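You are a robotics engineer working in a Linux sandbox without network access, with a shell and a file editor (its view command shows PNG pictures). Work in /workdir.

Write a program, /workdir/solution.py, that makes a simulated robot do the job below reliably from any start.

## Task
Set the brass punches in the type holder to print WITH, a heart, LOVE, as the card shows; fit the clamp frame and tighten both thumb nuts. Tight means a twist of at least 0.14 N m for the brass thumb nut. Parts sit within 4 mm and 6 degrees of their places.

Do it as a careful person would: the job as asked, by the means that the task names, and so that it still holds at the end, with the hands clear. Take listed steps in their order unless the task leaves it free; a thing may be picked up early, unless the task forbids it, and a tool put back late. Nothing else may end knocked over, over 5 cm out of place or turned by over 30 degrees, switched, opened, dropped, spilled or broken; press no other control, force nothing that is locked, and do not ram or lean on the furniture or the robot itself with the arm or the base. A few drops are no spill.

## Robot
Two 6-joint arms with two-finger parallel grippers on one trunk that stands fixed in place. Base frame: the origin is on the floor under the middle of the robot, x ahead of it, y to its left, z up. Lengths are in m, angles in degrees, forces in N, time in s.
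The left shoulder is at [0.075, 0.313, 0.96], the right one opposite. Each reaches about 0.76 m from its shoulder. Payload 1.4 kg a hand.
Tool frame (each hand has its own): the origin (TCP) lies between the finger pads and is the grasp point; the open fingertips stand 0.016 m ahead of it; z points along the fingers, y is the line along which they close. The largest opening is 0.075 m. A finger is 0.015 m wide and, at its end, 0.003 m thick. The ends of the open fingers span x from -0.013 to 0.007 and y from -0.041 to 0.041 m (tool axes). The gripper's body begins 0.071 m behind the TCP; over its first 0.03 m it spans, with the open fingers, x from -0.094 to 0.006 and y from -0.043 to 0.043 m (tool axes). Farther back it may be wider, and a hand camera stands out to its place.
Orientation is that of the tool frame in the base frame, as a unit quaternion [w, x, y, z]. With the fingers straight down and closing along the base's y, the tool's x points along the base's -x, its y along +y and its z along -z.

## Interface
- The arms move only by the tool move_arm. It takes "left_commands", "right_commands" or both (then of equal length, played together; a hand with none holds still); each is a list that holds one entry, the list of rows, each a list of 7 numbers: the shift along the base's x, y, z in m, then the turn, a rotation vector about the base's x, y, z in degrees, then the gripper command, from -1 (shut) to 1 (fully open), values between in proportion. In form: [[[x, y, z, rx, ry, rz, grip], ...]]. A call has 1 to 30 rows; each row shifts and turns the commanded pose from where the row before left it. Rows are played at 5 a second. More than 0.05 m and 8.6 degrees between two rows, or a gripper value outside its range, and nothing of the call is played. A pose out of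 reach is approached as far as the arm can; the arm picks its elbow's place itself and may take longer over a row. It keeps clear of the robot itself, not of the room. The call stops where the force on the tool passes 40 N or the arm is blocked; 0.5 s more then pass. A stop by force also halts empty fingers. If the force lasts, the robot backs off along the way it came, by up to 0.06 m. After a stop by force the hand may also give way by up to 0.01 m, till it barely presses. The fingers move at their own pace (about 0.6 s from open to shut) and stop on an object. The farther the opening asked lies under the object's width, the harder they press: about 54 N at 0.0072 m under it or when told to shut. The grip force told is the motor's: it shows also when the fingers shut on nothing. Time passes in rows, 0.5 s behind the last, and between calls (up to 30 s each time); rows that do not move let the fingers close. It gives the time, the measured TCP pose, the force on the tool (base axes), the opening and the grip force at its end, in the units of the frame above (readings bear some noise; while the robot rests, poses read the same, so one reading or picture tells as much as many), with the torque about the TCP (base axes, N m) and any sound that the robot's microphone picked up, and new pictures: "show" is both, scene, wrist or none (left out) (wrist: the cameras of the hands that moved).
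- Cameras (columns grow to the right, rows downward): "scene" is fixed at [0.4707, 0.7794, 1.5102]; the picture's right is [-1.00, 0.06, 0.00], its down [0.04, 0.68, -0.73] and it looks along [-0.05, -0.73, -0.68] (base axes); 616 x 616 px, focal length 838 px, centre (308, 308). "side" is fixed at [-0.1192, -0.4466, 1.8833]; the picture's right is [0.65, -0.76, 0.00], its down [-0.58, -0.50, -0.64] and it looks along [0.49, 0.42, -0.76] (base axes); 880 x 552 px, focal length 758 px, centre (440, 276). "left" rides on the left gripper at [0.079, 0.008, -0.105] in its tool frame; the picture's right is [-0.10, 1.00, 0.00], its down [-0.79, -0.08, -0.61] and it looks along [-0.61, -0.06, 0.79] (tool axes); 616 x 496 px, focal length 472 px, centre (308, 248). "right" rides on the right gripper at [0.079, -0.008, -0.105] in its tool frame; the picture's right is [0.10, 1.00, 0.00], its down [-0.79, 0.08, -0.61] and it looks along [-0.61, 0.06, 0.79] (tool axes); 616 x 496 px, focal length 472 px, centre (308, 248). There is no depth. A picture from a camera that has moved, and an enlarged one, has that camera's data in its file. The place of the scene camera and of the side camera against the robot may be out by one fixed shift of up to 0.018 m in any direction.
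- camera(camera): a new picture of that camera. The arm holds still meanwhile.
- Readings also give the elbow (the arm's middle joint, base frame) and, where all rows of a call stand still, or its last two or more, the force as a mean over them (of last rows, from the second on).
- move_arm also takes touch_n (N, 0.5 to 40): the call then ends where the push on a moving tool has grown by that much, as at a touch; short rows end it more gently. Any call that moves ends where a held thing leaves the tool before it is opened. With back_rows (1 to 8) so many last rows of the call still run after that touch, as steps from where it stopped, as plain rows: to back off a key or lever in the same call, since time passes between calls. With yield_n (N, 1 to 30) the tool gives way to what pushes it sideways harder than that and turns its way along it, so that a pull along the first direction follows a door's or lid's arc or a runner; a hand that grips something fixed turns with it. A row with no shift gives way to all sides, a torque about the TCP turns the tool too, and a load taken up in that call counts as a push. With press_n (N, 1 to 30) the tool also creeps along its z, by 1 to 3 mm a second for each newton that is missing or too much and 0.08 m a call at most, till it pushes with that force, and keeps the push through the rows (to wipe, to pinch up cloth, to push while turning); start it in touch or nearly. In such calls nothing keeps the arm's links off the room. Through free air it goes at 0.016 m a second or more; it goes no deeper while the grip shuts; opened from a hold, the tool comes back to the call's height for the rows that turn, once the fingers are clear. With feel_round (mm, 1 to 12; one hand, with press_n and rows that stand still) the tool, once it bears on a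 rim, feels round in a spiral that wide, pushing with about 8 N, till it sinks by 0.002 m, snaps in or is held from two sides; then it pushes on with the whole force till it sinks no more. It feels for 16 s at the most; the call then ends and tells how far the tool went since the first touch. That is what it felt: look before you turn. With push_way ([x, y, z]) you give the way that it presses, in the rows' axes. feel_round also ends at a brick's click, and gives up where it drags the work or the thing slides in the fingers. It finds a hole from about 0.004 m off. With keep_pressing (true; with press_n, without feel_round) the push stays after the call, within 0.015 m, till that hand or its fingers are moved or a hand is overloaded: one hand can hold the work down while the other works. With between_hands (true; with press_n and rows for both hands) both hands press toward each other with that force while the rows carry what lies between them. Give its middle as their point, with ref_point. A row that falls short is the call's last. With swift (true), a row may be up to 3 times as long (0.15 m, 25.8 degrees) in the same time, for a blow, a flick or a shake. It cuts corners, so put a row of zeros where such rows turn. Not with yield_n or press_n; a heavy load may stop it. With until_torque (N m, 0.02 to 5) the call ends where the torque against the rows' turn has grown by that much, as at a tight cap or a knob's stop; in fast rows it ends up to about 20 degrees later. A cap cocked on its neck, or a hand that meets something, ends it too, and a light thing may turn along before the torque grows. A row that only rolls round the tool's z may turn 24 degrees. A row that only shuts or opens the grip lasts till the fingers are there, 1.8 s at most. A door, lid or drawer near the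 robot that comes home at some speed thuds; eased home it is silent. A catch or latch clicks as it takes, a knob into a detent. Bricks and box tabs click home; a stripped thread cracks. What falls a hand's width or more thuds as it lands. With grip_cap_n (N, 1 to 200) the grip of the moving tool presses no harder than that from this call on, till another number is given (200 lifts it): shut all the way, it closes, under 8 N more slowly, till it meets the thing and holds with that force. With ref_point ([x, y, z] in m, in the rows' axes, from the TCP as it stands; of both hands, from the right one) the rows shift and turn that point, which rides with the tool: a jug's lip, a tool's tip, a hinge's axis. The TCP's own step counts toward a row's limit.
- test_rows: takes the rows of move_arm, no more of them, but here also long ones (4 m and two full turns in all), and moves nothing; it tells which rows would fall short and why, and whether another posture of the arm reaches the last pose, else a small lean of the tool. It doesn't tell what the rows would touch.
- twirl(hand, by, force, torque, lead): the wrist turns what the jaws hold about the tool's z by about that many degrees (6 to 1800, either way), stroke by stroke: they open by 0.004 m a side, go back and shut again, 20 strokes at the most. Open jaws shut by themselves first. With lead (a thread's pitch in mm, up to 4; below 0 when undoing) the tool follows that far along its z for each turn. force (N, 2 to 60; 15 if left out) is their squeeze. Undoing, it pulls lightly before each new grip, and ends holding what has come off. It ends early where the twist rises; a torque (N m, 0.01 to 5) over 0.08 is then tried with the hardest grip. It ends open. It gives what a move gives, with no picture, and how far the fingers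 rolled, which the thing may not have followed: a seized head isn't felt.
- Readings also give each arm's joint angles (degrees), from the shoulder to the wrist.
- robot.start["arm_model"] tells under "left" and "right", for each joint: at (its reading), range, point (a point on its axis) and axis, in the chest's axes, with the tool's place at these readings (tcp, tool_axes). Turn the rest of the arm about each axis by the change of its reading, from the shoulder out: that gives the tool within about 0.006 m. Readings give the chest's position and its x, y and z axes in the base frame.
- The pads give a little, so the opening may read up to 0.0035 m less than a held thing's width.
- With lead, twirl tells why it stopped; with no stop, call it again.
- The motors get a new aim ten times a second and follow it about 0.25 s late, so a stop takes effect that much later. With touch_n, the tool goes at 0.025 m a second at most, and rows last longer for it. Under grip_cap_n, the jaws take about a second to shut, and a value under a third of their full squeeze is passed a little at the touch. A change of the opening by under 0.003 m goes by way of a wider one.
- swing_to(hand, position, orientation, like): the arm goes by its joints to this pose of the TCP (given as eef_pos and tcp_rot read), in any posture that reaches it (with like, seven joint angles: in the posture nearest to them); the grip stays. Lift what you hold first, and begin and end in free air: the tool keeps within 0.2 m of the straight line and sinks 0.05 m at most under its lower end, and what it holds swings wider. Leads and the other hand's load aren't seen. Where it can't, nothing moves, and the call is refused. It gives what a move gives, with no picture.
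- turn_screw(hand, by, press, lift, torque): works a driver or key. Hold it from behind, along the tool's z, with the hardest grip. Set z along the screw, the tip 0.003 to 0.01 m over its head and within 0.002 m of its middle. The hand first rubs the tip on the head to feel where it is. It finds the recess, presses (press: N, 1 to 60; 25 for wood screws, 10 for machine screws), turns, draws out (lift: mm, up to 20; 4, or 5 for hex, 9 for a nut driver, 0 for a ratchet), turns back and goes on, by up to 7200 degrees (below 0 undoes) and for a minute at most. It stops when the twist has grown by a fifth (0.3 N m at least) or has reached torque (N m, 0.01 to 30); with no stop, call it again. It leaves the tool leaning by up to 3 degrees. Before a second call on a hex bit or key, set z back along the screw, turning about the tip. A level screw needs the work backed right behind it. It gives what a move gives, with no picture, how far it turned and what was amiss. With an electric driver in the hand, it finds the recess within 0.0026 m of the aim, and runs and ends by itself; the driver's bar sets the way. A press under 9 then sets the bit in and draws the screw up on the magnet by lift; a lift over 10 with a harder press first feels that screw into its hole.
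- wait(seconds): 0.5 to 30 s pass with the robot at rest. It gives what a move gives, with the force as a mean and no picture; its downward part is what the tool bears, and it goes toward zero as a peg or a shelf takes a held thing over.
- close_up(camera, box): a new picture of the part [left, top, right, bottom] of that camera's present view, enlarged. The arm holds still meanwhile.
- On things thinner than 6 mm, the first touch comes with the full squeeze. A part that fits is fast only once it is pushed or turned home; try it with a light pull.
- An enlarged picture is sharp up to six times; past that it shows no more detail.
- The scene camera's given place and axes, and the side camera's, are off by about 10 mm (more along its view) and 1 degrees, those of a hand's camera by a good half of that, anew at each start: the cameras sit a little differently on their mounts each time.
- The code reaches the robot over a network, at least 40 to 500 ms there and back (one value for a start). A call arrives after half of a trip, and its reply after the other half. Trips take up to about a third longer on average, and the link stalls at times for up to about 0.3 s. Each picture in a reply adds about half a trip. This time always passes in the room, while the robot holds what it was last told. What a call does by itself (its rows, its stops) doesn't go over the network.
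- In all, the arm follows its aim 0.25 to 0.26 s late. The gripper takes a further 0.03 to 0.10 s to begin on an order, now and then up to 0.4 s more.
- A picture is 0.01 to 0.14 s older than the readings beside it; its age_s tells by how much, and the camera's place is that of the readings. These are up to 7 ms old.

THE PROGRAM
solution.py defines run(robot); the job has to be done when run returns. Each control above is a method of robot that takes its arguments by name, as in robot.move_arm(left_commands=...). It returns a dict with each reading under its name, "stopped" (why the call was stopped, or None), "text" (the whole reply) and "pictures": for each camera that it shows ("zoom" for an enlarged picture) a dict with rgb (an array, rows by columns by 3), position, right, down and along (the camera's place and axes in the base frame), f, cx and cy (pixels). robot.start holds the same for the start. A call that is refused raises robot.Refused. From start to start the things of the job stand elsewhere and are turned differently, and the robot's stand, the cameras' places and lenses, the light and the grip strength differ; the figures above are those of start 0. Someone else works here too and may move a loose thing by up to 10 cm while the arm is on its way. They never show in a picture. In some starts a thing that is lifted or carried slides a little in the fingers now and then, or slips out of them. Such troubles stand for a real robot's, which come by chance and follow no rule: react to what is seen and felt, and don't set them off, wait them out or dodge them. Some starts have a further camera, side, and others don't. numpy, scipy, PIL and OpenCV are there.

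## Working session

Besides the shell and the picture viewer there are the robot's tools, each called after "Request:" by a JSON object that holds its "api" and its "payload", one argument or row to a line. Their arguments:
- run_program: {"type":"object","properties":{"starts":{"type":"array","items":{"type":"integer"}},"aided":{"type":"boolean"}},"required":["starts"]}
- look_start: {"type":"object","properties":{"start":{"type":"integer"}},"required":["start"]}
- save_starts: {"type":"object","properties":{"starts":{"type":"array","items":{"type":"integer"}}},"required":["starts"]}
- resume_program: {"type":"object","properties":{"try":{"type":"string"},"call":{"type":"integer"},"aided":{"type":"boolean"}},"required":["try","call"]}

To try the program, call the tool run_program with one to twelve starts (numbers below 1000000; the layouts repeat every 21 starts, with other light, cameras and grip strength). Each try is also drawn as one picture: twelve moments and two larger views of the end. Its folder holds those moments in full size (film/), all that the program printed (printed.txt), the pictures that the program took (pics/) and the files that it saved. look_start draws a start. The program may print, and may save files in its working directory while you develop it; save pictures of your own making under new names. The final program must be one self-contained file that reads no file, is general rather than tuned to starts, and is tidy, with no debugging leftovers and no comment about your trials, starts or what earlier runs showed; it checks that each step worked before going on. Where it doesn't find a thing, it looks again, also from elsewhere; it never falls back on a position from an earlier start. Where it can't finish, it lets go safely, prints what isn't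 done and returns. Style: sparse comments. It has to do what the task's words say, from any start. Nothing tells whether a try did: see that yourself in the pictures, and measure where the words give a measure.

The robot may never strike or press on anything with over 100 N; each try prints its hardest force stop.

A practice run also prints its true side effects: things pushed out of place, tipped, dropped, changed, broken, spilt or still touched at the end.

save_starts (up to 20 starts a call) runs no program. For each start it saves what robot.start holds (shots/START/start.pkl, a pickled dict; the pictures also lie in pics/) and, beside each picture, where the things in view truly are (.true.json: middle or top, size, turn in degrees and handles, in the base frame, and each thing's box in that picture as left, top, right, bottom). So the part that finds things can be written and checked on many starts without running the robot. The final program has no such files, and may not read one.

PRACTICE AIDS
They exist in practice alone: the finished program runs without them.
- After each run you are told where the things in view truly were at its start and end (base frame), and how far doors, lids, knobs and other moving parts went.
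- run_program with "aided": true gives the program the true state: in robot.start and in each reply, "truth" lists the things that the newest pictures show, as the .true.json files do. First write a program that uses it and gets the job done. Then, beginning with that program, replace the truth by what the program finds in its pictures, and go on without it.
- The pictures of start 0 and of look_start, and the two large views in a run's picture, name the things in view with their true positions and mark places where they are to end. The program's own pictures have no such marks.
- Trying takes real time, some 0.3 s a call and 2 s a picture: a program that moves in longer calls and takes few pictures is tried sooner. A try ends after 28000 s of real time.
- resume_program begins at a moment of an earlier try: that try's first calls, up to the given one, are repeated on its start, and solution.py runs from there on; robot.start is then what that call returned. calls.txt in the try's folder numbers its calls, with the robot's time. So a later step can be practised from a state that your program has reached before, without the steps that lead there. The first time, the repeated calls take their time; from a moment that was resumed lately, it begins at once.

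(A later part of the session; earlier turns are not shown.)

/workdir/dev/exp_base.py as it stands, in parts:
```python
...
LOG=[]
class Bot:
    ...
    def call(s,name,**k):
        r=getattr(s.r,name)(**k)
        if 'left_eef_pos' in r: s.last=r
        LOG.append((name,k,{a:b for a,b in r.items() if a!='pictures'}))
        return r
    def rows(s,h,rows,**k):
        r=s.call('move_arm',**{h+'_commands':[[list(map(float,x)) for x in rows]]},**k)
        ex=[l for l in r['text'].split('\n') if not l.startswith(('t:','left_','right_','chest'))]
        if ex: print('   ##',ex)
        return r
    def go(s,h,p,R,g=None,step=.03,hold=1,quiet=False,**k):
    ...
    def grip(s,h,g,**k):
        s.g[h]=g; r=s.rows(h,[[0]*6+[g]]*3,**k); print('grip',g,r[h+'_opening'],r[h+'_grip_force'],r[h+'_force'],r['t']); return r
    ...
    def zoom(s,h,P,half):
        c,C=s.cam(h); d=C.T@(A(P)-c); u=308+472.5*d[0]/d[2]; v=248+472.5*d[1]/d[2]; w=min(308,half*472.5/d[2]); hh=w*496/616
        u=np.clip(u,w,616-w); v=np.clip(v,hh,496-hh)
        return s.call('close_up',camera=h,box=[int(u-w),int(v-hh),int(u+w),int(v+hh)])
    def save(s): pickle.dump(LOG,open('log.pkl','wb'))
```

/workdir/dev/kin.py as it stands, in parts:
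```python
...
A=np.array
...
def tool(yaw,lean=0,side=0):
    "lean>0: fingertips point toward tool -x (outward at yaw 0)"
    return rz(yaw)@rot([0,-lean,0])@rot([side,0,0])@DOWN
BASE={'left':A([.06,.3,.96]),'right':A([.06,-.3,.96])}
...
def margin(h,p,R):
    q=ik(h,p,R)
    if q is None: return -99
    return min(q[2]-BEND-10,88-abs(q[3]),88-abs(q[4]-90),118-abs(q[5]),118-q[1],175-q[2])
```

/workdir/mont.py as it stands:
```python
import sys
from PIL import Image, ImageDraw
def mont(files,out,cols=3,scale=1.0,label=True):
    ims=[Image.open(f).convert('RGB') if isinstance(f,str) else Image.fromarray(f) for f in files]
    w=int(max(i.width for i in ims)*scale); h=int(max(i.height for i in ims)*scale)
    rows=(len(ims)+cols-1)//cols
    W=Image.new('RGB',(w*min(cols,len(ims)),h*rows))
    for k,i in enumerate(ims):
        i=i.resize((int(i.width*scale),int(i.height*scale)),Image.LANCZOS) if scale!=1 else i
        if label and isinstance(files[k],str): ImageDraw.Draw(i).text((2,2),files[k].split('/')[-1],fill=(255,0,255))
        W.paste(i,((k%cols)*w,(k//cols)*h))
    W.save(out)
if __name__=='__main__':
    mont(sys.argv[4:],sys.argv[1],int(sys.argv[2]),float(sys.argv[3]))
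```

Request:
{"api": "run_program", "payload": {
  "starts": [1],
  "aided": true
}}

```text
start 1: the program ran to its end; ended at 68 s after 66 calls; force stops 0; side effects: none; picture: runs/004_start1/film.png
truly, at the start (base frame, m): type holder middle [0.476, -0.111, 0.775], turned 76.0 degrees; letter w punch middle [0.338, 0.228, 0.772], turned -92.0 degrees; letter i punch middle [0.298, 0.162, 0.772], turned -170.0 degrees; letter t punch middle [0.502, 0.239, 0.772], turned 32.0 degrees; letter h punch middle [0.417, 0.142, 0.782], turned 116.0 degrees; heart punch middle [0.455, 0.272, 0.772], turned 20.0 degrees; letter l punch middle [0.332, 0.171, 0.783], turned 28.0 degrees; letter o punch middle [0.376, 0.036, 0.783], turned 38.0 degrees; letter v punch middle [0.297, 0.022, 0.772], turned 113.0 degrees; letter e punch middle [0.434, 0.219, 0.772], turned 173.0 degrees; clamp frame middle [0.349, -0.13, 0.774], turned -92.0 degrees; brass thumb nut middle [0.574, -0.041, 0.765], turned -87.0 degrees; brass thumb nut middle [0.324, -0.345, 0.765], turned -121.0 degrees; letter n punch middle [0.418, 0.081, 0.78], turned -90.0 degrees; type board middle [0.418, 0.1, 0.765], turned -90.0 degrees; letter a punch middle [0.48, 0.157, 0.78], turned -90.0 degrees
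truly, at the end (base frame, m): type holder middle [0.476, -0.111, 0.775], turned 76.0 degrees; letter w punch middle [0.338, 0.228, 0.772], turned -92.0 degrees; letter i punch middle [0.298, 0.162, 0.772], turned -170.0 degrees; letter t punch middle [0.502, 0.239, 0.772], turned 32.0 degrees; letter h punch middle [0.417, 0.142, 0.782], turned 116.0 degrees; heart punch middle [0.455, 0.272, 0.772], turned 20.0 degrees; letter l punch middle [0.332, 0.171, 0.783], turned 28.0 degrees; letter o punch middle [0.376, 0.036, 0.783], turned 38.0 degrees; letter v punch middle [0.297, 0.022, 0.772], turned 113.0 degrees; letter e punch middle [0.434, 0.219, 0.772], turned 173.0 degrees; clamp frame middle [0.349, -0.13, 0.774], turned -92.0 degrees; brass thumb nut middle [0.574, -0.041, 0.765], turned -87.0 degrees; brass thumb nut middle [0.324, -0.345, 0.765], turned -121.0 degrees; setting card middle [0.49, -0.344, 0.815], turned -90.0 degrees; frame rest middle [0.349, -0.13, 0.766], turned -92.0 degrees; plywood plaque middle [0.615, -0.33, 0.764], turned -102.0 degrees
allow a turn about the tool's z of: [170.0, -70.0]"]
right cmd [ 0.476 -0.111  0.795] err mm [-0.9  0.1  3. ] [ 0.07 -0.09  0.03] F [-0.2, 0.3, 1.5] M [-0.03, 0.02, -0.01] op 0.075 0.0 None 42.4
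   ## ["right joints allow a turn about the tool's z of: [170.0, -70.0]", "stopped in row 3 (right hand): the force on the tool changed by as much as was asked; the commanded pose now lies on the row's line, as far along as the tool got"]
right cmd [ 0.476 -0.111  0.765] err mm [-0.6  0.2 26.4] [-0.07  0.09  0.03] F [-1.1, -0.2, -0.5] M [-0.01, 0.0, -0.02] op 0.075 0.0 stopped in row 3 (right hand): the force on the tool changed by as much as was asked; the commanded pose now lies on the row's line, as far along as the tool got 43.7
   ## ["right joints allow a turn about the tool's z of: [170.0, -70.0]"]
right cmd [ 0.4754 -0.1108  0.7944] err mm [ 0.6  0.2 -1.1] [0.   0.   0.03] F [2.1, 1.0, -1.4] M [0.03, -0.03, 0.0] op 0.075 0.0 None 44.7
[1.4, 0.9, -1.2]
   ## ["right joints allow a turn about the tool's z of: [170.0, -70.0]"]
grip -1 0.0 41.1 [0.5, -0.1, -1.4] 48.0
   ## ["right joints allow a turn about the tool's z of: [170.0, -70.0]"]
right cmd [ 0.4754 -0.1108  0.8444] err mm [ 0.7 -0.1  0. ] [ 0.19 -0.43  0.03] F [-3.1, -0.8, -2.1] M [0.05, -0.02, 0.02] op 0.0 40.9 None 51.5
   ## ["right joints allow a turn about the tool's z of: [170.0, -70.0]"]
right cmd [ 0.4754 -0.1108  0.8344] err mm [0.8 0.6 2.9] [ 0.19 -0.43  0.1 ] F [0.2, -0.8, 1.4] M [-0.01, 0.0, 0.03] op 0.0 41.3 None 53.5
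   ## ["right joints allow a turn about the tool's z of: [180.0, -50.0]"]
right cmd [ 0.4254 -0.2308  0.8344] err mm [-1.1 -0.8  0.2] [-0.09 -0.07 -0.29] F [4.8, 2.5, -0.2] M [-0.06, 0.02, -0.03] op 0.0 41.2 None 57.5
   ## ["right joints allow a turn about the tool's z of: [180.0, -50.0]"]
right cmd [ 0.4254 -0.2308  0.7914] err mm [-0.2 -1.3  2.8] [ 0.03 -0.41 -0.29] F [1.2, 0.0, 2.6] M [-0.04, -0.01, -0.06] op 0.0 41.3 None 60.8
   ## ["right joints allow a turn about the tool's z of: [180.0, -50.0]"]
grip 1 0.0748 0.1 [-4.0, -0.9, 1.2] 62.4
   ## ["right joints allow a turn about the tool's z of: [180.0, -50.0]"]
right cmd [ 0.4254 -0.2308  0.8444] err mm [ 0.5 -0.4 -1.2] [-0.18 -0.14 -0.13] F [1.2, 0.4, -0.6] M [0.05, -0.05, -0.01] op 0.0748 0.0 None 65.8
   ## ["right joints allow a turn about the tool's z of: [180.0, -50.0]"]
right cmd [ 0.4254 -0.2308  0.8344] err mm [ 0.6 -1.   2.3] [-0.04 -0.32 -0.22] F [0.2, -0.3, 1.9] M [0.0, 0.02, -0.02] op 0.0748 0.1 None 67.5
```

```bash
cd /workdir; R=$(ls -d runs/* | tail -1); echo $R; cut -c1-220 $R/printed.txt; ls $R/pics
```

```text
runs/004_start1
   ## ["right joints allow a turn about the tool's z of: [180.0, -60.0]"]
right cmd [ 0.4  -0.2   0.93] err mm [-0.5  0.4  0.7] [-0.16  0.02 -0.38] F [-2.7, -0.7, 1.0] M [0.02, 0.04, -0.08] op 0.075 0.0 None 3.0
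   ## ["right joints allow a turn about the tool's z of: [180.0, -60.0]"]
right cmd [ 0.4  -0.2   0.86] err mm [ 0.1 -1.1  1.2] [-0.16  0.02 -0.38] F [-0.3, 0.1, 2.5] M [-0.03, 0.05, -0.03] op 0.075 0.0 None 4.4
   ## ["right joints allow a turn about the tool's z of: [180.0, -60.0]"]
right cmd [ 0.401 -0.2    0.86 ] err mm [ 0.1 -0.7  0.5] [-0.16  0.02 -0.38] F [-5.1, -1.3, -0.2] M [0.04, 0.0, -0.07] op 0.075 0.2 None 5.1
   ## ["right joints allow a turn about the tool's z of: [180.0, -60.0]"]
right cmd [ 0.402 -0.2    0.86 ] err mm [0.8 0.1 1. ] [ 0.05 -0.25 -0.38] F [-3.7, -0.6, 1.7] M [0.0, -0.01, 0.0] op 0.075 0.0 None 5.9
   ## ["right joints allow a turn about the tool's z of: [180.0, -60.0]"]
right cmd [ 0.403 -0.2    0.86 ] err mm [0.9 0.5 1.4] [ 0.05 -0.25 -0.38] F [-4.9, -2.2, -0.7] M [0.02, -0.06, -0.01] op 0.075 0.1 None 6.7
   ## ["right joints allow a turn about the tool's z of: [180.0, -60.0]"]
right cmd [ 0.404 -0.2    0.86 ] err mm [1.4 0.3 1. ] [ 0.05 -0.25 -0.38] F [-4.9, -1.8, -0.3] M [0.0, -0.02, -0.08] op 0.075 0.0 None 7.4
   ## ["right joints allow a turn about the tool's z of: [180.0, -60.0]"]
right cmd [ 0.405 -0.2    0.86 ] err mm [0.4 0.3 1. ] [ 0.05 -0.25 -0.38] F [-4.4, -1.7, -1.0] M [0.02, -0.03, -0.09] op 0.075 0.0 None 8.2
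   ## ["right joints allow a turn about the tool's z of: [180.0, -60.0]"]
right cmd [ 0.406 -0.2    0.86 ] err mm [0.9 0.1 1.4] [ 0.05 -0.25 -0.38] F [-5.4, -0.9, 0.5] M [0.04, -0.03, -0.06] op 0.075 0.1 None 9.0
   ## ["right joints allow a turn about the tool's z of: [180.0, -60.0]"]
right cmd [ 0.405 -0.2    0.86 ] err mm [1.8 0.2 1.6] [ 0.05 -0.25 -0.38] F [0.7, 0.9, 0.6] M [0.0, -0.04, -0.01] op 0.075 0.1 None 9.7
   ## ["right joints allow a turn about the tool's z of: [180.0, -60.0]"]
right cmd [ 0.404 -0.2    0.86 ] err mm [ 0.8 -0.3  0.4] [-0.16  0.02 -0.29] F [0.8, 0.6, -1.4] M [0.02, -0.05, -0.04] op 0.075 0.0 None 10.5
   ## ["right joints allow a turn about the tool's z of: [180.0, -60.0]"]
right cmd [ 0.403 -0.2    0.86 ] err mm [ 1.5 -0.4  0.1] [-0.07  0.09 -0.29] F [3.3, 2.0, -0.2] M [-0.01, 0.02, -0.03] op 0.075 0.0 None 11.3
   ## ["right joints allow a turn about the tool's z of: [180.0, -60.0]"]
right cmd [ 0.402 -0.2    0.86 ] err mm [ 0.6 -0.3 -0.6] [-0.05  0.25 -0.22] F [4.9, 2.3, -0.2] M [0.0, 0.01, -0.03] op 0.075 0.0 None 12.0
   ## ["right joints allow a turn about the tool's z of: [180.0, -60.0]"]
right cmd [ 0.401 -0.2    0.86 ] err mm [-0.5 -0.7 -0.2] [-0.14  0.18 -0.06] F [4.5, 0.9, -0.3] M [0.01, 0.02, 0.0] op 0.075 0.0 None 12.9
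   ## ["right joints allow a turn about the tool's z of: [180.0, -60.0]"]
right cmd [ 0.4  -0.2   0.86] err mm [-0.3 -1.2 -0.8] [-0.14  0.18 -0.06] F [4.6, 1.5, 0.2] M [0.0, 0.05, 0.0] op 0.075 0.0 None 13.7
   ## ["right joints allow a turn about the tool's z of: [180.0, -60.0]"]
right cmd [ 0.4   -0.199  0.86 ] err mm [-0.7 -0.9 -0.6] [-0.14  0.18  0.1 ] F [2.4, -0.2, -0.8] M [-0.01, 0.01, 0.0] op 0.075 0.0 None 14.4
   ## ["right joints allow a turn about the tool's z of: [180.0, -60.0]"]
right cmd [ 0.4   -0.198  0.86 ] err mm [ 0.4 -1.9 -0.2] [-0.23  0.11  0.03] F [-1.8, -1.8, -0.3] M [0.01, 0.0, 0.0] op 0.075 0.0 None 15.2
   ## ["right joints allow a turn about the tool's z of: [180.0, -60.0]"]
right cmd [ 0.4   -0.197  0.86 ] err mm [ 0.2 -1.8  0. ] [-0.07  0.09  0.1 ] F [2.6, 1.3, 1.0] M [-0.06, 0.05, 0.05] op 0.075 0.0 None 16.0
   ## ["right joints allow a turn about the tool's z of: [180.0, -60.0]"]
right cmd [ 0.4   -0.196  0.86 ] err mm [ 0.  -1.3  0.1] [-0.16  0.02  0.19] F [0.8, 0.0, -1.4] M [0.01, -0.04, 0.03] op 0.075 0.1 None 16.7
   ## ["right joints allow a turn about the tool's z of: [180.0, -60.0]"]
right cmd [ 0.4   -0.195  0.86 ] err mm [ 0.3 -1.5  0.6] [0.   0.   0.19] F [-0.9, -1.6, -0.2] M [0.02, -0.01, 0.09] op 0.075 0.2 None 17.5
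   ## ["right joints allow a turn about the tool's z of: [180.0, -60.0]"]
right cmd [ 0.4   -0.194  0.86 ] err mm [ 1.4 -0.6  1. ] [ 0.05 -0.25  0.19] F [-4.1, -1.9, -0.6] M [0.01, 0.0, 0.06] op 0.075 0.1 None 18.3
   ## ["right joints allow a turn about the tool's z of: [180.0, -60.0]"]
right cmd [ 0.4   -0.195  0.86 ] err mm [1.3 0.1 0.9] [ 0.05 -0.25  0.19] F [0.3, -0.1, 2.2] M [0.05, 0.01, 0.05] op 0.075 0.0 None 19.0
   ## ["right joints allow a turn about the tool's z of: [180.0, -60.0]"]
right cmd [ 0.4   -0.196  0.86 ] err mm [ 1.2 -0.1  1. ] [ 0.05 -0.25  0.03] F [1.5, 0.4, 0.2] M [-0.01, 0.0, 0.03] op 0.075 0.1 None 19.8
   ## ["right joints allow a turn about the tool's z of: [180.0, -60.0]"]
right cmd [ 0.4   -0.197  0.86 ] err mm [-0.1 -0.1  0.5] [-0.16  0.02  0.03] F [-0.9, 0.9, -1.5] M [0.0, -0.06, 0.04] op 0.075 0.1 None 20.6
   ## ["right joints allow a turn about the tool's z of: [180.0, -60.0]"]
right cmd [ 0.4   -0.198  0.86 ] err mm [0.  0.8 0.5] [-0.16  0.02  0.03] F [1.4, 0.8, -1.5] M [0.02, -0.02, 0.0] op 0.075 0.1 None 21.4
   ## ["right joints allow a turn about the tool's z of: [180.0, -60.0]"]
right cmd [ 0.4   -0.199  0.86 ] err mm [-0.6  0.7  0.6] [-0.16  0.02 -0.13] F [4.2, 1.8, -0.8] M [0.03, 0.0, 0.0] op 0.075 0.0 None 22.1
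   ## ["right joints allow a turn about the tool's z of: [180.0, -60.0]"]
right cmd [ 0.4  -0.2   0.86] err mm [-1.3 -0.2  0.2] [-0.14  0.18 -0.29] F [6.7, 2.9, -0.1] M [-0.01, 0.02, -0.01] op 0.075 0.0 None 22.9
   ## ["right joints allow a turn about the tool's z of: [180.0, -60.0]"]
right cmd [ 0.4   -0.2    0.861] err mm [-1.4 -1.1 -0.3] [-0.14  0.18 -0.29] F [0.3, 0.5, -1.6] M [0.02, -0.02, -0.06] op 0.075 0.0 None 23.7
   ## ["right joints allow a turn about the tool's z of: [180.0, -60.0]"]
right cmd [ 0.4   -0.2    0.862] err mm [-1.6 -0.4  0.5] [-0.07  0.09 -0.22] F [2.1, 1.2, -0.2] M [0.02, -0.03, 0.0] op 0.075 0.1 None 24.4
   ## ["right joints allow a turn about the tool's z of: [180.0, -60.0]"]
right cmd [ 0.4   -0.2    0.863] err mm [-0.5 -0.8 -0.1] [-0.02 -0.16 -0.29] F [0.5, 0.5, -2.0] M [0.03, -0.04, -0.08] op 0.075 0.1 None 25.2
   ## ["right joints allow a turn about the tool's z of: [180.0, -60.0]"]
right cmd [ 0.4   -0.2    0.864] err mm [-1.1 -1.  -0.5] [-0.07  0.09 -0.29] F [0.6, -0.1, -2.9] M [-0.02, -0.02, -0.05] op 0.075 0.0 None 26.0
   ## ["right joints allow a turn about the tool's z of: [180.0, -60.0]"]
right cmd [ 0.4   -0.2    0.865] err mm [-0.3 -0.7 -0.8] [-0.07  0.09 -0.29] F [-0.5, 0.2, -1.9] M [0.04, -0.05, -0.02] op 0.075 0.1 None 26.7
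   ## ["right joints allow a turn about the tool's z of: [180.0, -60.0]"]
right cmd [ 0.4   -0.2    0.866] err mm [ 0.5 -0.5  0.2] [-0.02 -0.16 -0.29] F [-1.1, -0.6, -2.4] M [0.0, -0.03, -0.01] op 0.075 0.0 None 27.5
   ## ["right joints allow a turn about the tool's z of: [180.0, -60.0]"]
right cmd [ 0.4   -0.2    0.865] err mm [ 0.5 -0.5  1.1] [-0.02 -0.16 -0.29] F [0.0, -0.4, -0.5] M [-0.01, 0.01, -0.04] op 0.075 0.0 None 28.3
   ## ["right joints allow a turn about the tool's z of: [180.0, -60.0]"]
right cmd [ 0.4   -0.2    0.864] err mm [ 0.4 -0.5  1.7] [-0.02 -0.16 -0.29] F [0.4, 0.0, 1.9] M [-0.01, 0.02, -0.01] op 0.075 0.1 None 29.0
   ## ["right joints allow a turn about the tool's z of: [180.0, -60.0]"]
right cmd [ 0.4   -0.2    0.863] err mm [ 0.4 -0.5  2.7] [ 0.    0.   -0.29] F [1.1, 0.6, 1.4] M [-0.02, 0.0, -0.06] op 0.075 0.1 None 29.8
   ## ["right joints allow a turn about the tool's z of: [180.0, -60.0]"]
right cmd [ 0.4   -0.2    0.862] err mm [ 0.  -0.6  2.2] [-0.07  0.09 -0.29] F [0.8, 0.4, 1.3] M [-0.03, 0.02, 0.02] op 0.075 0.0 None 30.6
   ## ["right joints allow a turn about the tool's z of: [180.0, -60.0]"]
right cmd [ 0.4   -0.2    0.861] err mm [ 0.1 -0.6  2. ] [-0.07  0.09 -0.29] F [-1.0, -0.2, 1.3] M [-0.03, 0.03, -0.05] op 0.075 0.0 None 31.3
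   ## ["right joints allow a turn about the tool's z of: [180.0, -60.0]"]
right cmd [ 0.4  -0.2   0.86] err mm [-0.5 -0.2  1.8] [-0.07  0.09 -0.22] F [-3.1, -1.5, 0.9] M [0.01, 0.03, -0.04] op 0.075 0.1 None 32.1
   ## ["right joints allow a turn about the tool's z of: [180.0, -60.0]"]
grip 1 0.075 0.0 [-2.1, -1.3, 1.3] 33.3
   ## ["right joints allow a turn about the tool's z of: [180.0, -60.0]"]
grip 0.3 0.0491 0.1 [-3.5, -1.2, -0.1] 34.7
   ## ["right joints allow a turn about the tool's z of: [180.0, -60.0]"]
grip -0.3 0.026 0.0 [3.3, 1.0, 0.3] 36.2
   ## ["right joints allow a turn about the tool's z of: [180.0, -60.0]"]
grip -1 0.0 41.4 [-2.8, -0.8, -0.2] 37.7
   ## ["right joints allow a turn about the tool's z of: [180.0, -60.0]"]
grip 1 0.075 0.0 [0.6, 0.7, -0.1] 39.4
   ## ["right joints allow a turn about the tool's z of: [170.0, -70.0]"]
right cmd [ 0.476 -0.111  0.83 ] err mm [-1.9  1.6  2.3] [ 0.14 -0.18  0.35] F [-6.4, -3.5, -0.5] M [0.05, 0.04, 0.04] op 0.075 0.1 None 41.1
   ## ["right joints allow a turn about the tool's z of: [170.0, -70.0]"]
right cmd [ 0.476 -0.111  0.795] err mm [-0.9  0.1  3. ] [ 0.07 -0.09  0.03] F [-0.2, 0.3, 1.5] M [-0.03, 0.02, -0.01] op 0.075 0.0 None 42.4
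   ## ["right joints allow a turn about the tool's z of: [170.0, -70.0]", "stopped in row 3 (right hand): the force on the tool changed by as much as was asked; the commanded pose now lies on the row's line, as far along
right cmd [ 0.476 -0.111  0.765] err mm [-0.6  0.2 26.4] [-0.07  0.09  0.03] F [-1.1, -0.2, -0.5] M [-0.01, 0.0, -0.02] op 0.075 0.0 stopped in row 3 (right hand): the force on the tool changed by as much as was asked; t
   ## ["right joints allow a turn about the tool's z of: [170.0, -70.0]"]
right cmd [ 0.4754 -0.1108  0.7944] err mm [ 0.6  0.2 -1.1] [0.   0.   0.03] F [2.1, 1.0, -1.4] M [0.03, -0.03, 0.0] op 0.075 0.0 None 44.7
[1.4, 0.9, -1.2]
   ## ["right joints allow a turn about the tool's z of: [170.0, -70.0]"]
grip -1 0.0 41.1 [0.5, -0.1, -1.4] 48.0
   ## ["right joints allow a turn about the tool's z of: [170.0, -70.0]"]
right cmd [ 0.4754 -0.1108  0.8444] err mm [ 0.7 -0.1  0. ] [ 0.19 -0.43  0.03] F [-3.1, -0.8, -2.1] M [0.05, -0.02, 0.02] op 0.0 40.9 None 51.5
   ## ["right joints allow a turn about the tool's z of: [170.0, -70.0]"]
right cmd [ 0.4754 -0.1108  0.8344] err mm [0.8 0.6 2.9] [ 0.19 -0.43  0.1 ] F [0.2, -0.8, 1.4] M [-0.01, 0.0, 0.03] op 0.0 41.3 None 53.5
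   ## ["right joints allow a turn about the tool's z of: [180.0, -50.0]"]
right cmd [ 0.4254 -0.2308  0.8344] err mm [-1.1 -0.8  0.2] [-0.09 -0.07 -0.29] F [4.8, 2.5, -0.2] M [-0.06, 0.02, -0.03] op 0.0 41.2 None 57.5
   ## ["right joints allow a turn about the tool's z of: [180.0, -50.0]"]
right cmd [ 0.4254 -0.2308  0.7914] err mm [-0.2 -1.3  2.8] [ 0.03 -0.41 -0.29] F [1.2, 0.0, 2.6] M [-0.04, -0.01, -0.06] op 0.0 41.3 None 60.8
   ## ["right joints allow a turn about the tool's z of: [180.0, -50.0]"]
grip 1 0.0748 0.1 [-4.0, -0.9, 1.2] 62.4
   ## ["right joints allow a turn about the tool's z of: [180.0, -50.0]"]
right cmd [ 0.4254 -0.2308  0.8444] err mm [ 0.5 -0.4 -1.2] [-0.18 -0.14 -0.13] F [1.2, 0.4, -0.6] M [0.05, -0.05, -0.01] op 0.0748 0.0 None 65.8
   ## ["right joints allow a turn about the tool's z of: [180.0, -50.0]"]
right cmd [ 0.4254 -0.2308  0.8344] err mm [ 0.6 -1.   2.3] [-0.04 -0.32 -0.22] F [0.2, -0.3, 1.9] M [0.0, 0.02, -0.02] op 0.0748 0.1 None 67.5
000_left.json
000_left.png
000_right.json
000_right.png
000_scene.json
000_scene.png
000_side.json
000_side.png
046_right.json
046_right.png
048_right.json
048_right.png
050_right.json
050_right.png
053_right.json
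053_right.png
056_right.json
056_right.png
058_right.json
058_right.png
064_right.json
064_right.png
067_right.json
067_right.png
068_scene.json
068_scene.png
077_scene.json
077_scene.png
```

```bash
cd /workdir; P=runs/004_start1/pics; python3 mont.py v/a.png 3 1 $P/046_right.png $P/050_right.png $P/053_right.png $P/056_right.png $P/058_right.png $P/064_right.png
```

```text
(no output)
```

View /workdir/v/a.png

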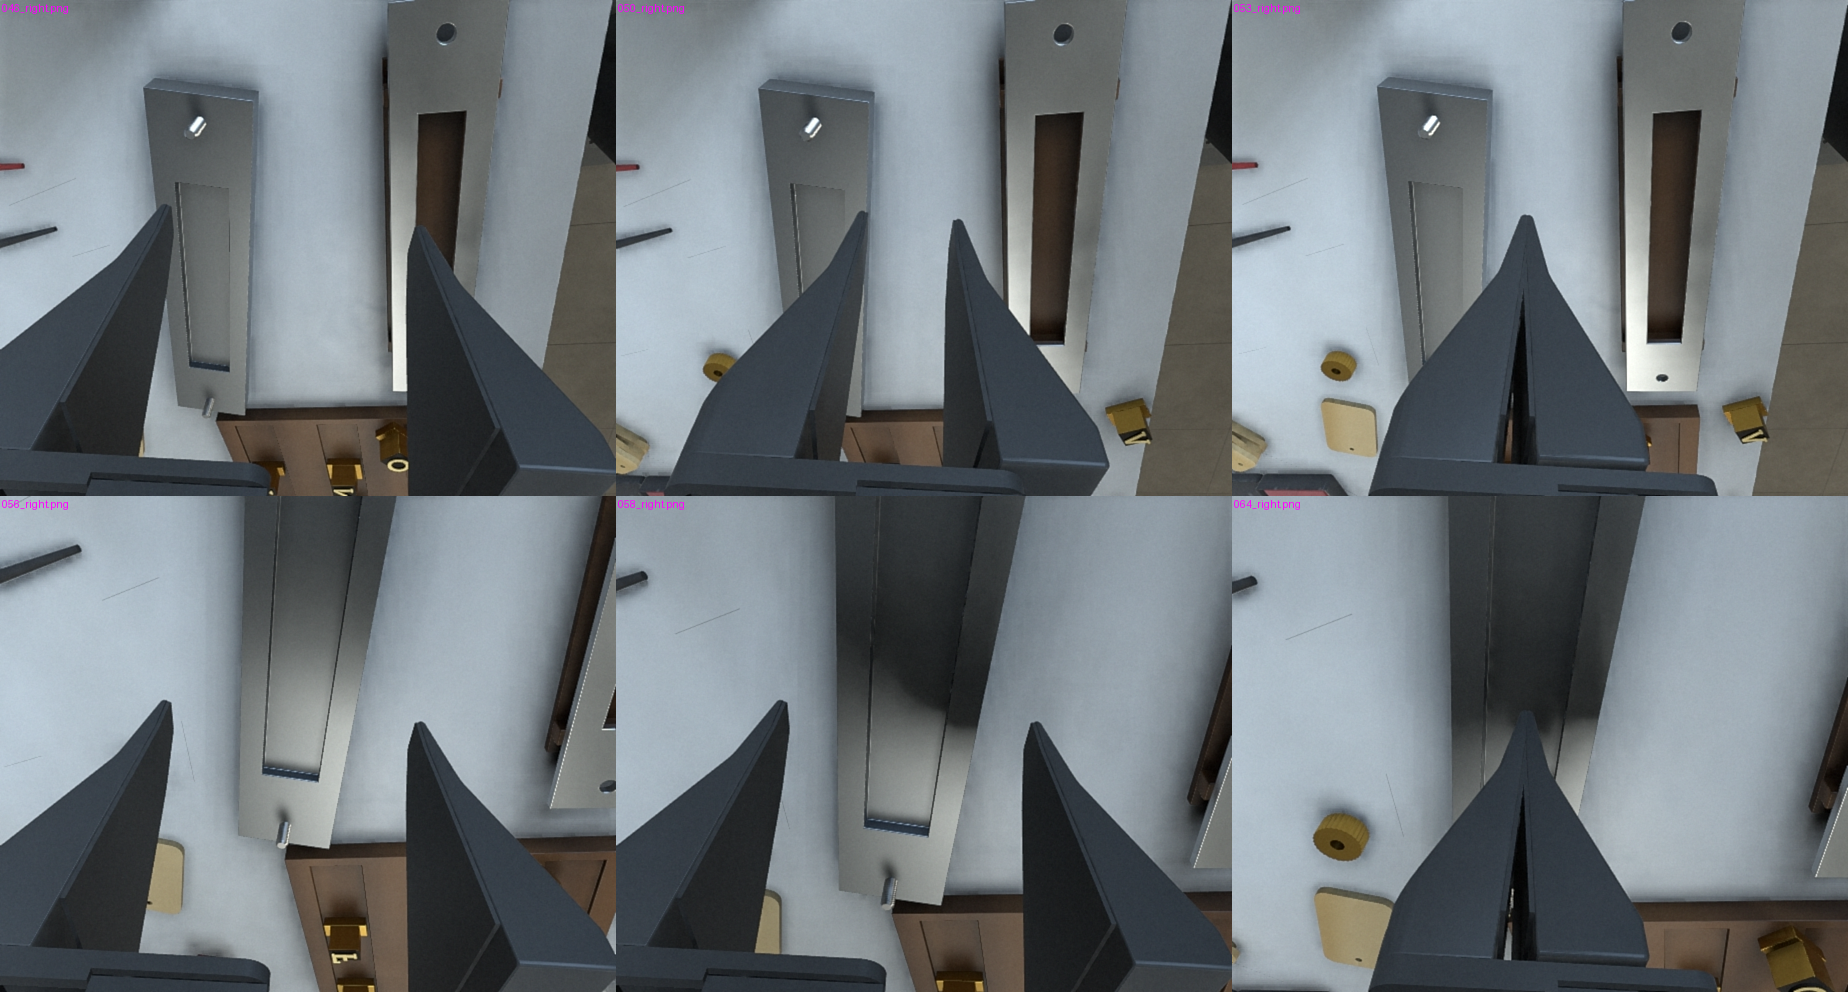

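```bash
cd /workdir; python3 - <<'E'
s=open('dev/exp_base.py').read()
s=s.replace("if not l.startswith(('t:','left_','right_','chest'))]","if not l.startswith(('t:','left_','right_','chest')) and 'joints allow' not in l]").replace("print('   ##',ex)","print('   ##',[e[:160] for e in ex])")
open('dev/exp_base.py','w').write(s)
E
cat > dev/e1.py <<'E'
def run(robot):
    b=Bot(robot); h='right'
    H=b.T['type holder']; c=A(H['centre']); yaw=H['yaw']
    R=tool(yaw)
    b.go(h,[.4,-.2,.93],R)
    b.go(h,[c[0],c[1],.83],R)
    b.go(h,[c[0],c[1],.779],R,step=.006)
    b.zoom(h,[c[0],c[1],.77],.05)
    b.go(h,[c[0],c[1],.775],R,step=.002)
    b.go(h,[c[0],c[1],.772],R,step=.002)
    b.go(h,[c[0],c[1],.769],R,step=.002)
    b.go(h,[c[0],c[1],.766],R,step=.002)
    b.go(h,[c[0],c[1],.778],R,step=.002)
    b.grip(h,-1); b.call('camera',camera=h)
    p=b.cmd[h][0]
    b.go(h,p+[0,0,.06],R,step=.005,hold=3); b.call('camera',camera=h); b.call('camera',camera='scene')
    b.go(h,p+[0,0,.05],R,step=.005,hold=3)
    b.go(h,p+[-.05,-.10,.05],R,step=.01,hold=3)
    b.go(h,p+[-.05,-.10,-.002],R,step=.004,hold=3)
    b.grip(h,1)
    b.go(h,p+[-.05,-.10,.06],R,step=.005,hold=3)
    b.go(h,p+[-.05,-.10,.05],R,step=.005,hold=3)
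    F=b.T['clamp frame']; c=A(F['centre']); R=tool(F['yaw']+180)
    b.go(h,[c[0],c[1],.83],R); b.call('camera',camera=h)
    b.go(h,[c[0],c[1],.786],R,step=.005); b.grip(h,-1); b.call('camera',camera=h)
    b.go(h,[c[0],c[1],.9],R,step=.01,hold=3); b.call('camera',camera=h)
    b.go(h,[c[0],c[1],.89],R,step=.01,hold=3)
    b.go('left',[.25,.2,.9],tool(-90,20))
    b.zoom('left',[c[0],c[1],.87],.12)
    b.zoom('left',[c[0],c[1],.77],.10)
    b.save()
E
cat dev/kin.py dev/exp_base.py dev/e1.py > solution.py
```

```text
(no output)
```

Request:
{"api": "run_program", "payload": {
  "starts": [1],
  "aided": true
}}

```text
start 1: the program ran to its end; ended at 52 s after 31 calls; force stops 0; side effects: none; picture: runs/005_start1/film.png
truly, at the start (base frame, m): type holder middle [0.476, -0.111, 0.775], turned 76.0 degrees; letter w punch middle [0.338, 0.228, 0.772], turned -92.0 degrees; letter i punch middle [0.298, 0.162, 0.772], turned -170.0 degrees; letter t punch middle [0.502, 0.239, 0.772], turned 32.0 degrees; letter h punch middle [0.417, 0.142, 0.782], turned 116.0 degrees; heart punch middle [0.455, 0.272, 0.772], turned 20.0 degrees; letter l punch middle [0.332, 0.171, 0.783], turned 28.0 degrees; letter o punch middle [0.376, 0.036, 0.783], turned 38.0 degrees; letter v punch middle [0.297, 0.022, 0.772], turned 113.0 degrees; letter e punch middle [0.434, 0.219, 0.772], turned 173.0 degrees; clamp frame middle [0.349, -0.13, 0.774], turned -92.0 degrees; brass thumb nut middle [0.574, -0.041, 0.765], turned -87.0 degrees; brass thumb nut middle [0.324, -0.345, 0.765], turned -121.0 degrees; letter n punch middle [0.418, 0.081, 0.78], turned -90.0 degrees; type board middle [0.418, 0.1, 0.765], turned -90.0 degrees; letter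 a punch middle [0.48, 0.157, 0.78], turned -90.0 degrees
truly, at the end (base frame, m): type holder middle [0.422, -0.207, 0.775], turned 75.0 degrees; letter w punch middle [0.338, 0.228, 0.772], turned -92.0 degrees; letter i punch middle [0.298, 0.162, 0.772], turned -170.0 degrees; letter t punch middle [0.502, 0.239, 0.772], turned 32.0 degrees; letter h punch middle [0.417, 0.142, 0.782], turned 116.0 degrees; heart punch middle [0.455, 0.272, 0.772], turned 20.0 degrees; letter l punch middle [0.332, 0.171, 0.783], turned 28.0 degrees; letter o punch middle [0.376, 0.036, 0.783], turned 38.0 degrees; letter v punch middle [0.297, 0.022, 0.772], turned 113.0 degrees; letter e punch middle [0.434, 0.219, 0.772], turned 173.0 degrees; clamp frame middle [0.372, -0.131, 0.774], turned -93.0 degrees; brass thumb nut middle [0.574, -0.041, 0.765], turned -87.0 degrees; brass thumb nut middle [0.324, -0.345, 0.765], turned -121.0 degrees; frame rest middle [0.349, -0.13, 0.766], turned -92.0 degrees; type board middle [0.418, 0.1, 0.765], turned -90.0 degrees; letter n punch middle [0.418, 0.081, 0.78], turned -90.0 degrees
5.0
right cmd [ 0.476 -0.111  0.779] err mm [-0.9  0.9  1.8] [ 0.16 -0.02  0.19] F [-1.4, -0.9, 2.1] M [0.02, 0.05, 0.02] op 0.075 0.0 None 7.5
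right cmd [ 0.476 -0.111  0.775] err mm [-0.5  0.3  1.1] [0.09 0.07 0.1 ] F [-3.4, -2.7, 2.0] M [-0.01, 0.04, 0.02] op 0.075 0.1 None 9.0
right cmd [ 0.476 -0.111  0.772] err mm [-0.4  0.   3.7] [-0.07  0.09  0.1 ] F [-5.1, -2.1, 3.6] M [0.11, 0.1, 0.04] op 0.075 0.1 None 10.2
right cmd [ 0.476 -0.111  0.769] err mm [-0.7 -0.2  5.9] [-0.12  0.34  0.1 ] F [6.1, 3.6, 9.3] M [0.15, 0.28, 0.0] op 0.0748 0.0 None 11.3
right cmd [ 0.476 -0.111  0.766] err mm [-0.4 -0.6  8.3] [-0.12  0.34  0.03] F [-3.4, -1.2, 12.2] M [0.26, 0.24, -0.02] op 0.0748 0.1 None 12.5
right cmd [ 0.476 -0.111  0.778] err mm [ 0.  -0.2 -1.5] [0.   0.   0.03] F [2.7, 1.9, -0.2] M [0.01, 0.01, 0.0] op 0.075 0.1 None 14.7
grip -1 0.0486 54.0 [7.0, 3.5, 0.3] 16.2
right cmd [ 0.476 -0.111  0.838] err mm [ -0.9   4.6 -11.3] [1.22 0.67 0.35] F [3.7, 2.0, -12.6] M [0.01, 0.02, 0.01] op 0.0486 54.4 None 20.1
right cmd [ 0.476 -0.111  0.828] err mm [-0.4  4.2 -6.5] [1.37 0.49 0.35] F [1.3, 0.7, -8.3] M [0.02, 0.08, 0.02] op 0.0486 54.3 None 22.1
right cmd [ 0.426 -0.211  0.828] err mm [-2.6  5.3 -6.2] [ 1.41  0.81 -0.22] F [2.6, 2.3, -12.2] M [0.02, 0.07, -0.1] op 0.0486 54.0 None 25.7
right cmd [ 0.426 -0.211  0.776] err mm [-3.3  4.6 -0.8] [ 1.44  0.4  -0.38] F [-1.6, 0.2, 2.2] M [0.17, 0.09, -0.1] op 0.0484 52.9 None 29.7
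grip 1 0.075 0.1 [-4.7, -0.9, 1.5] 31.1
right cmd [ 0.426 -0.211  0.838] err mm [-1.1  2.4 -1.4] [ 0.43  0.19 -0.06] F [2.0, 0.6, -1.5] M [0.09, 0.03, -0.01] op 0.075 0.0 None 34.8
right cmd [ 0.426 -0.211  0.828] err mm [-0.2  1.2  1.6] [ 0.41  0.03 -0.13] F [-0.9, 0.1, 1.9] M [0.07, 0.06, -0.05] op 0.075 0.1 None 36.6
right cmd [ 0.349 -0.13   0.83 ] err mm [ 3.1  0.9 -1.1] [0.24 0.08 0.06] F [0.5, -0.7, -0.7] M [0.0, 0.01, 0.0] op 0.075 0.1 None 38.2
right cmd [ 0.349 -0.13   0.786] err mm [-0.1  0.2  1.7] [ 0.32 -0.01  0.06] F [-0.2, -0.9, 2.1] M [0.0, 0.02, 0.03] op 0.075 0.1 None 40.8
grip -1 0.0 41.3 [0.6, 0.7, 2.4] 42.6
right cmd [ 0.349 -0.13   0.9  ] err mm [ 0.3 -0.1 -0.5] [-0.08  0.08 -0.11] F [1.0, -0.2, -2.5] M [0.0, -0.05, -0.01] op 0.0 41.2 None 46.3
right cmd [ 0.349 -0.13   0.89 ] err mm [-0.5 -0.7  2.2] [-0.16  0.   -0.11] F [0.2, -0.2, 1.3] M [-0.02, 0.02, -0.02] op 0.0 40.7 None 48.0
left cmd [0.25 0.2  0.9 ] err mm [-0.6 -0.8 -0.3] [ 0.37 -0.01  0.41] F [1.6, -1.1, 1.6] M [0.07, 0.02, 0.09] op 0.075 0.1 None 51.6
```

```bash
cd /workdir; R=$(ls -d runs/* | tail -1); echo $R; head -12 $R/printed.txt | cut -c1-200; python3 mont.py v/a.png 3 0.9 $(ls $R/pics/*.png | grep -v /000_)
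```

```text
runs/005_start1
right cmd [ 0.4  -0.2   0.93] err mm [-0.5  0.4  0.7] [-0.16  0.02 -0.38] F [-2.7, -0.7, 1.0] M [0.02, 0.04, -0.08] op 0.075 0.0 None 3.0
right cmd [ 0.476 -0.111  0.83 ] err mm [-0.4 -0.1  2.2] [ 0.14 -0.18  0.19] F [-9.4, -5.7, -0.3] M [0.02, -0.06, 0.06] op 0.075 0.0 None 5.0
right cmd [ 0.476 -0.111  0.779] err mm [-0.9  0.9  1.8] [ 0.16 -0.02  0.19] F [-1.4, -0.9, 2.1] M [0.02, 0.05, 0.02] op 0.075 0.0 None 7.5
right cmd [ 0.476 -0.111  0.775] err mm [-0.5  0.3  1.1] [0.09 0.07 0.1 ] F [-3.4, -2.7, 2.0] M [-0.01, 0.04, 0.02] op 0.075 0.1 None 9.0
right cmd [ 0.476 -0.111  0.772] err mm [-0.4  0.   3.7] [-0.07  0.09  0.1 ] F [-5.1, -2.1, 3.6] M [0.11, 0.1, 0.04] op 0.075 0.1 None 10.2
right cmd [ 0.476 -0.111  0.769] err mm [-0.7 -0.2  5.9] [-0.12  0.34  0.1 ] F [6.1, 3.6, 9.3] M [0.15, 0.28, 0.0] op 0.0748 0.0 None 11.3
right cmd [ 0.476 -0.111  0.766] err mm [-0.4 -0.6  8.3] [-0.12  0.34  0.03] F [-3.4, -1.2, 12.2] M [0.26, 0.24, -0.02] op 0.0748 0.1 None 12.5
right cmd [ 0.476 -0.111  0.778] err mm [ 0.  -0.2 -1.5] [0.   0.   0.03] F [2.7, 1.9, -0.2] M [0.01, 0.01, 0.0] op 0.075 0.1 None 14.7
grip -1 0.0486 54.0 [7.0, 3.5, 0.3] 16.2
right cmd [ 0.476 -0.111  0.838] err mm [ -0.9   4.6 -11.3] [1.22 0.67 0.35] F [3.7, 2.0, -12.6] M [0.01, 0.02, 0.01] op 0.0486 54.4 None 20.1
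right cmd [ 0.476 -0.111  0.828] err mm [-0.4  4.2 -6.5] [1.37 0.49 0.35] F [1.3, 0.7, -8.3] M [0.02, 0.08, 0.02] op 0.0486 54.3 None 22.1
right cmd [ 0.426 -0.211  0.828] err mm [-2.6  5.3 -6.2] [ 1.41  0.81 -0.22] F [2.6, 2.3, -12.2] M [0.02, 0.07, -0.1] op 0.0486 54.0 None 25.7
```

View /workdir/v/a.png

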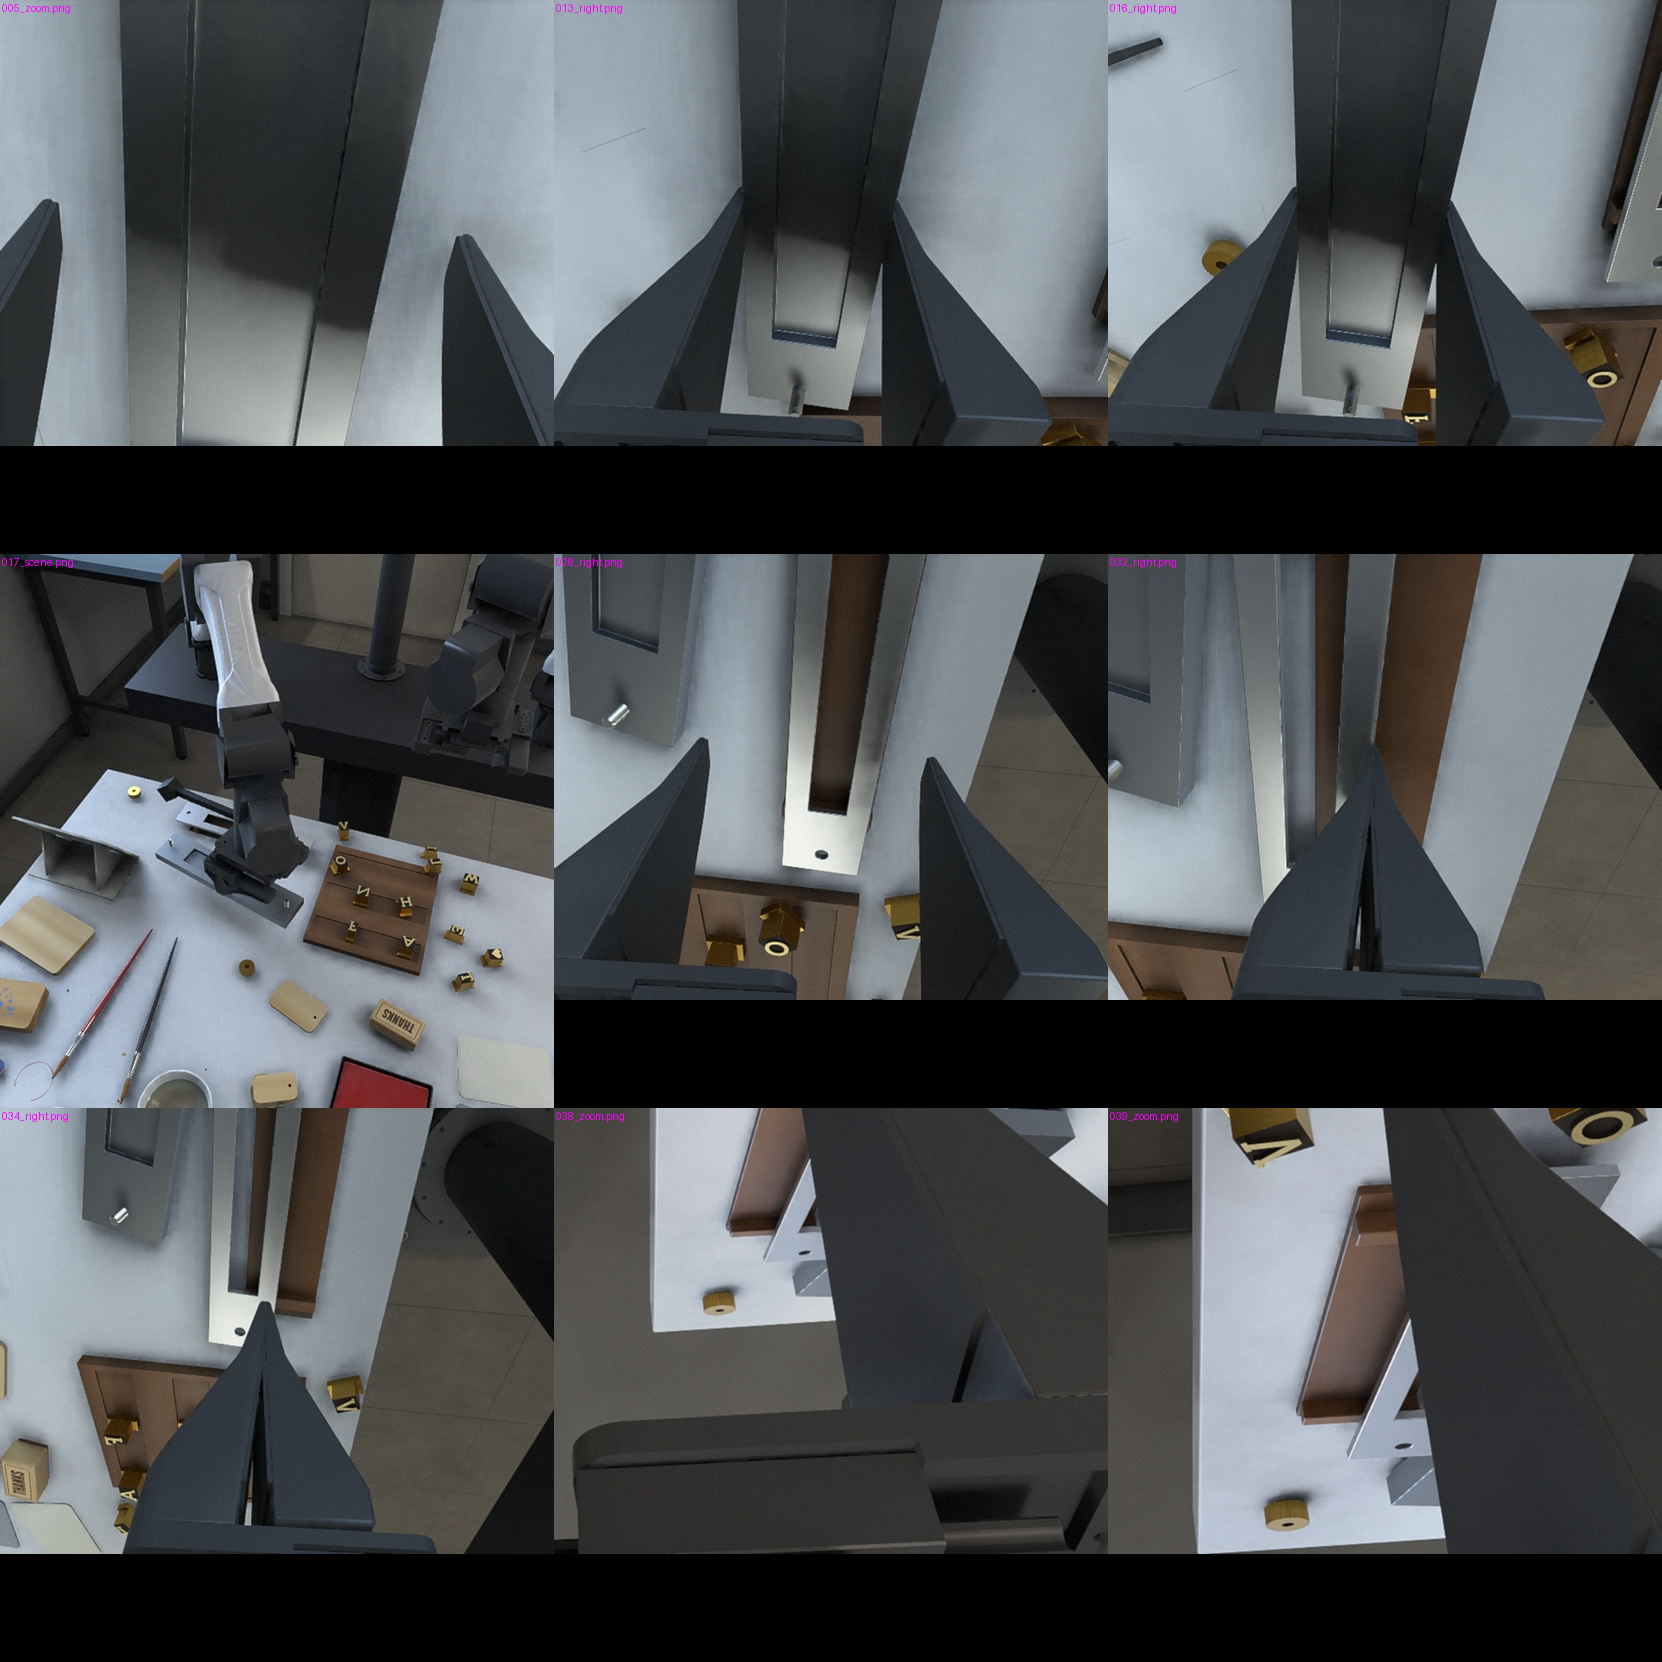

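```bash
cd /workdir
cat > dev/e2.py <<'E'
import time
def viewpose(h,P,dist,off=22,yaw0=None):
    best=None
    az=np.degrees(np.arctan2(*(A(P)-BASE[h])[1::-1]))
    for dy in range(-110,111,10):
        for lean in range(-20,41,5):
            R=tool(az+dy,lean)
            d=A([-np.sin(np.radians(off)),0,np.cos(np.radians(off))])
            p=A(P)-R@(d*dist+A([.079,0,-.105]))
            if p[2]<.83 or margin(h,p,R)<8: continue
            c=abs(lean+10)+abs(dy-(yaw0 or 0))*(.5 if yaw0 is not None else .1)
            if best is None or c<best[0]: best=(c,p,R)
    return best and best[1:]
def run(robot):
    b=Bot(robot); t0=time.time()
    def tm(x): print('TIME',x,round(time.time()-t0,1),b.last['t'])
    park={'left':(A([.25,.45,.95]),tool(0)),'right':(A([.25,-.4,.95]),tool(0))}
    for h in park: b.go(h,*park[h],step=.04,hold=0,quiet=True)
    tm('parked')
    r=b.call('camera',camera='scene'); tm('pic')
    for t in r['truth']: b.T.setdefault(t['name'],t)
    h='left'
    for n in sorted([n for n in b.T if 'punch' in n],key=lambda n:-b.T[n]['centre'][1]):
        P=A(b.T[n]['centre']); v=viewpose(h,P,.19)
        if not v: print('no view',n); continue
        b.go(h,*v,step=.04,hold=0,quiet=True); b.zoom(h,P,.04); print('SHOT',len(LOG),n)
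    tm('punches')
    b.go(h,*park[h],step=.04,hold=0,quiet=True)
    h='right'
    for n,dist,y0,half in(('type holder',.26,0,.14),('type holder',.26,60,.14),('type holder',.22,-60,.14),('type holder',.22,90,.14),('clamp frame',.24,0,.14),('clamp frame',.24,70,.14),('brass thumb nut',.19,0,.03)):
        P=A(b.T[n]['centre']); v=viewpose(h,P,dist,20,y0)
        if not v: print('no view',n); continue
        b.go(h,*v,step=.04,hold=0,quiet=True); b.zoom(h,P,half); print('SHOT',len(LOG),n)
    tm('end')
    b.save()
E
cat dev/kin.py dev/exp_base.py dev/e2.py > solution.py
```

```text
(no output)
```

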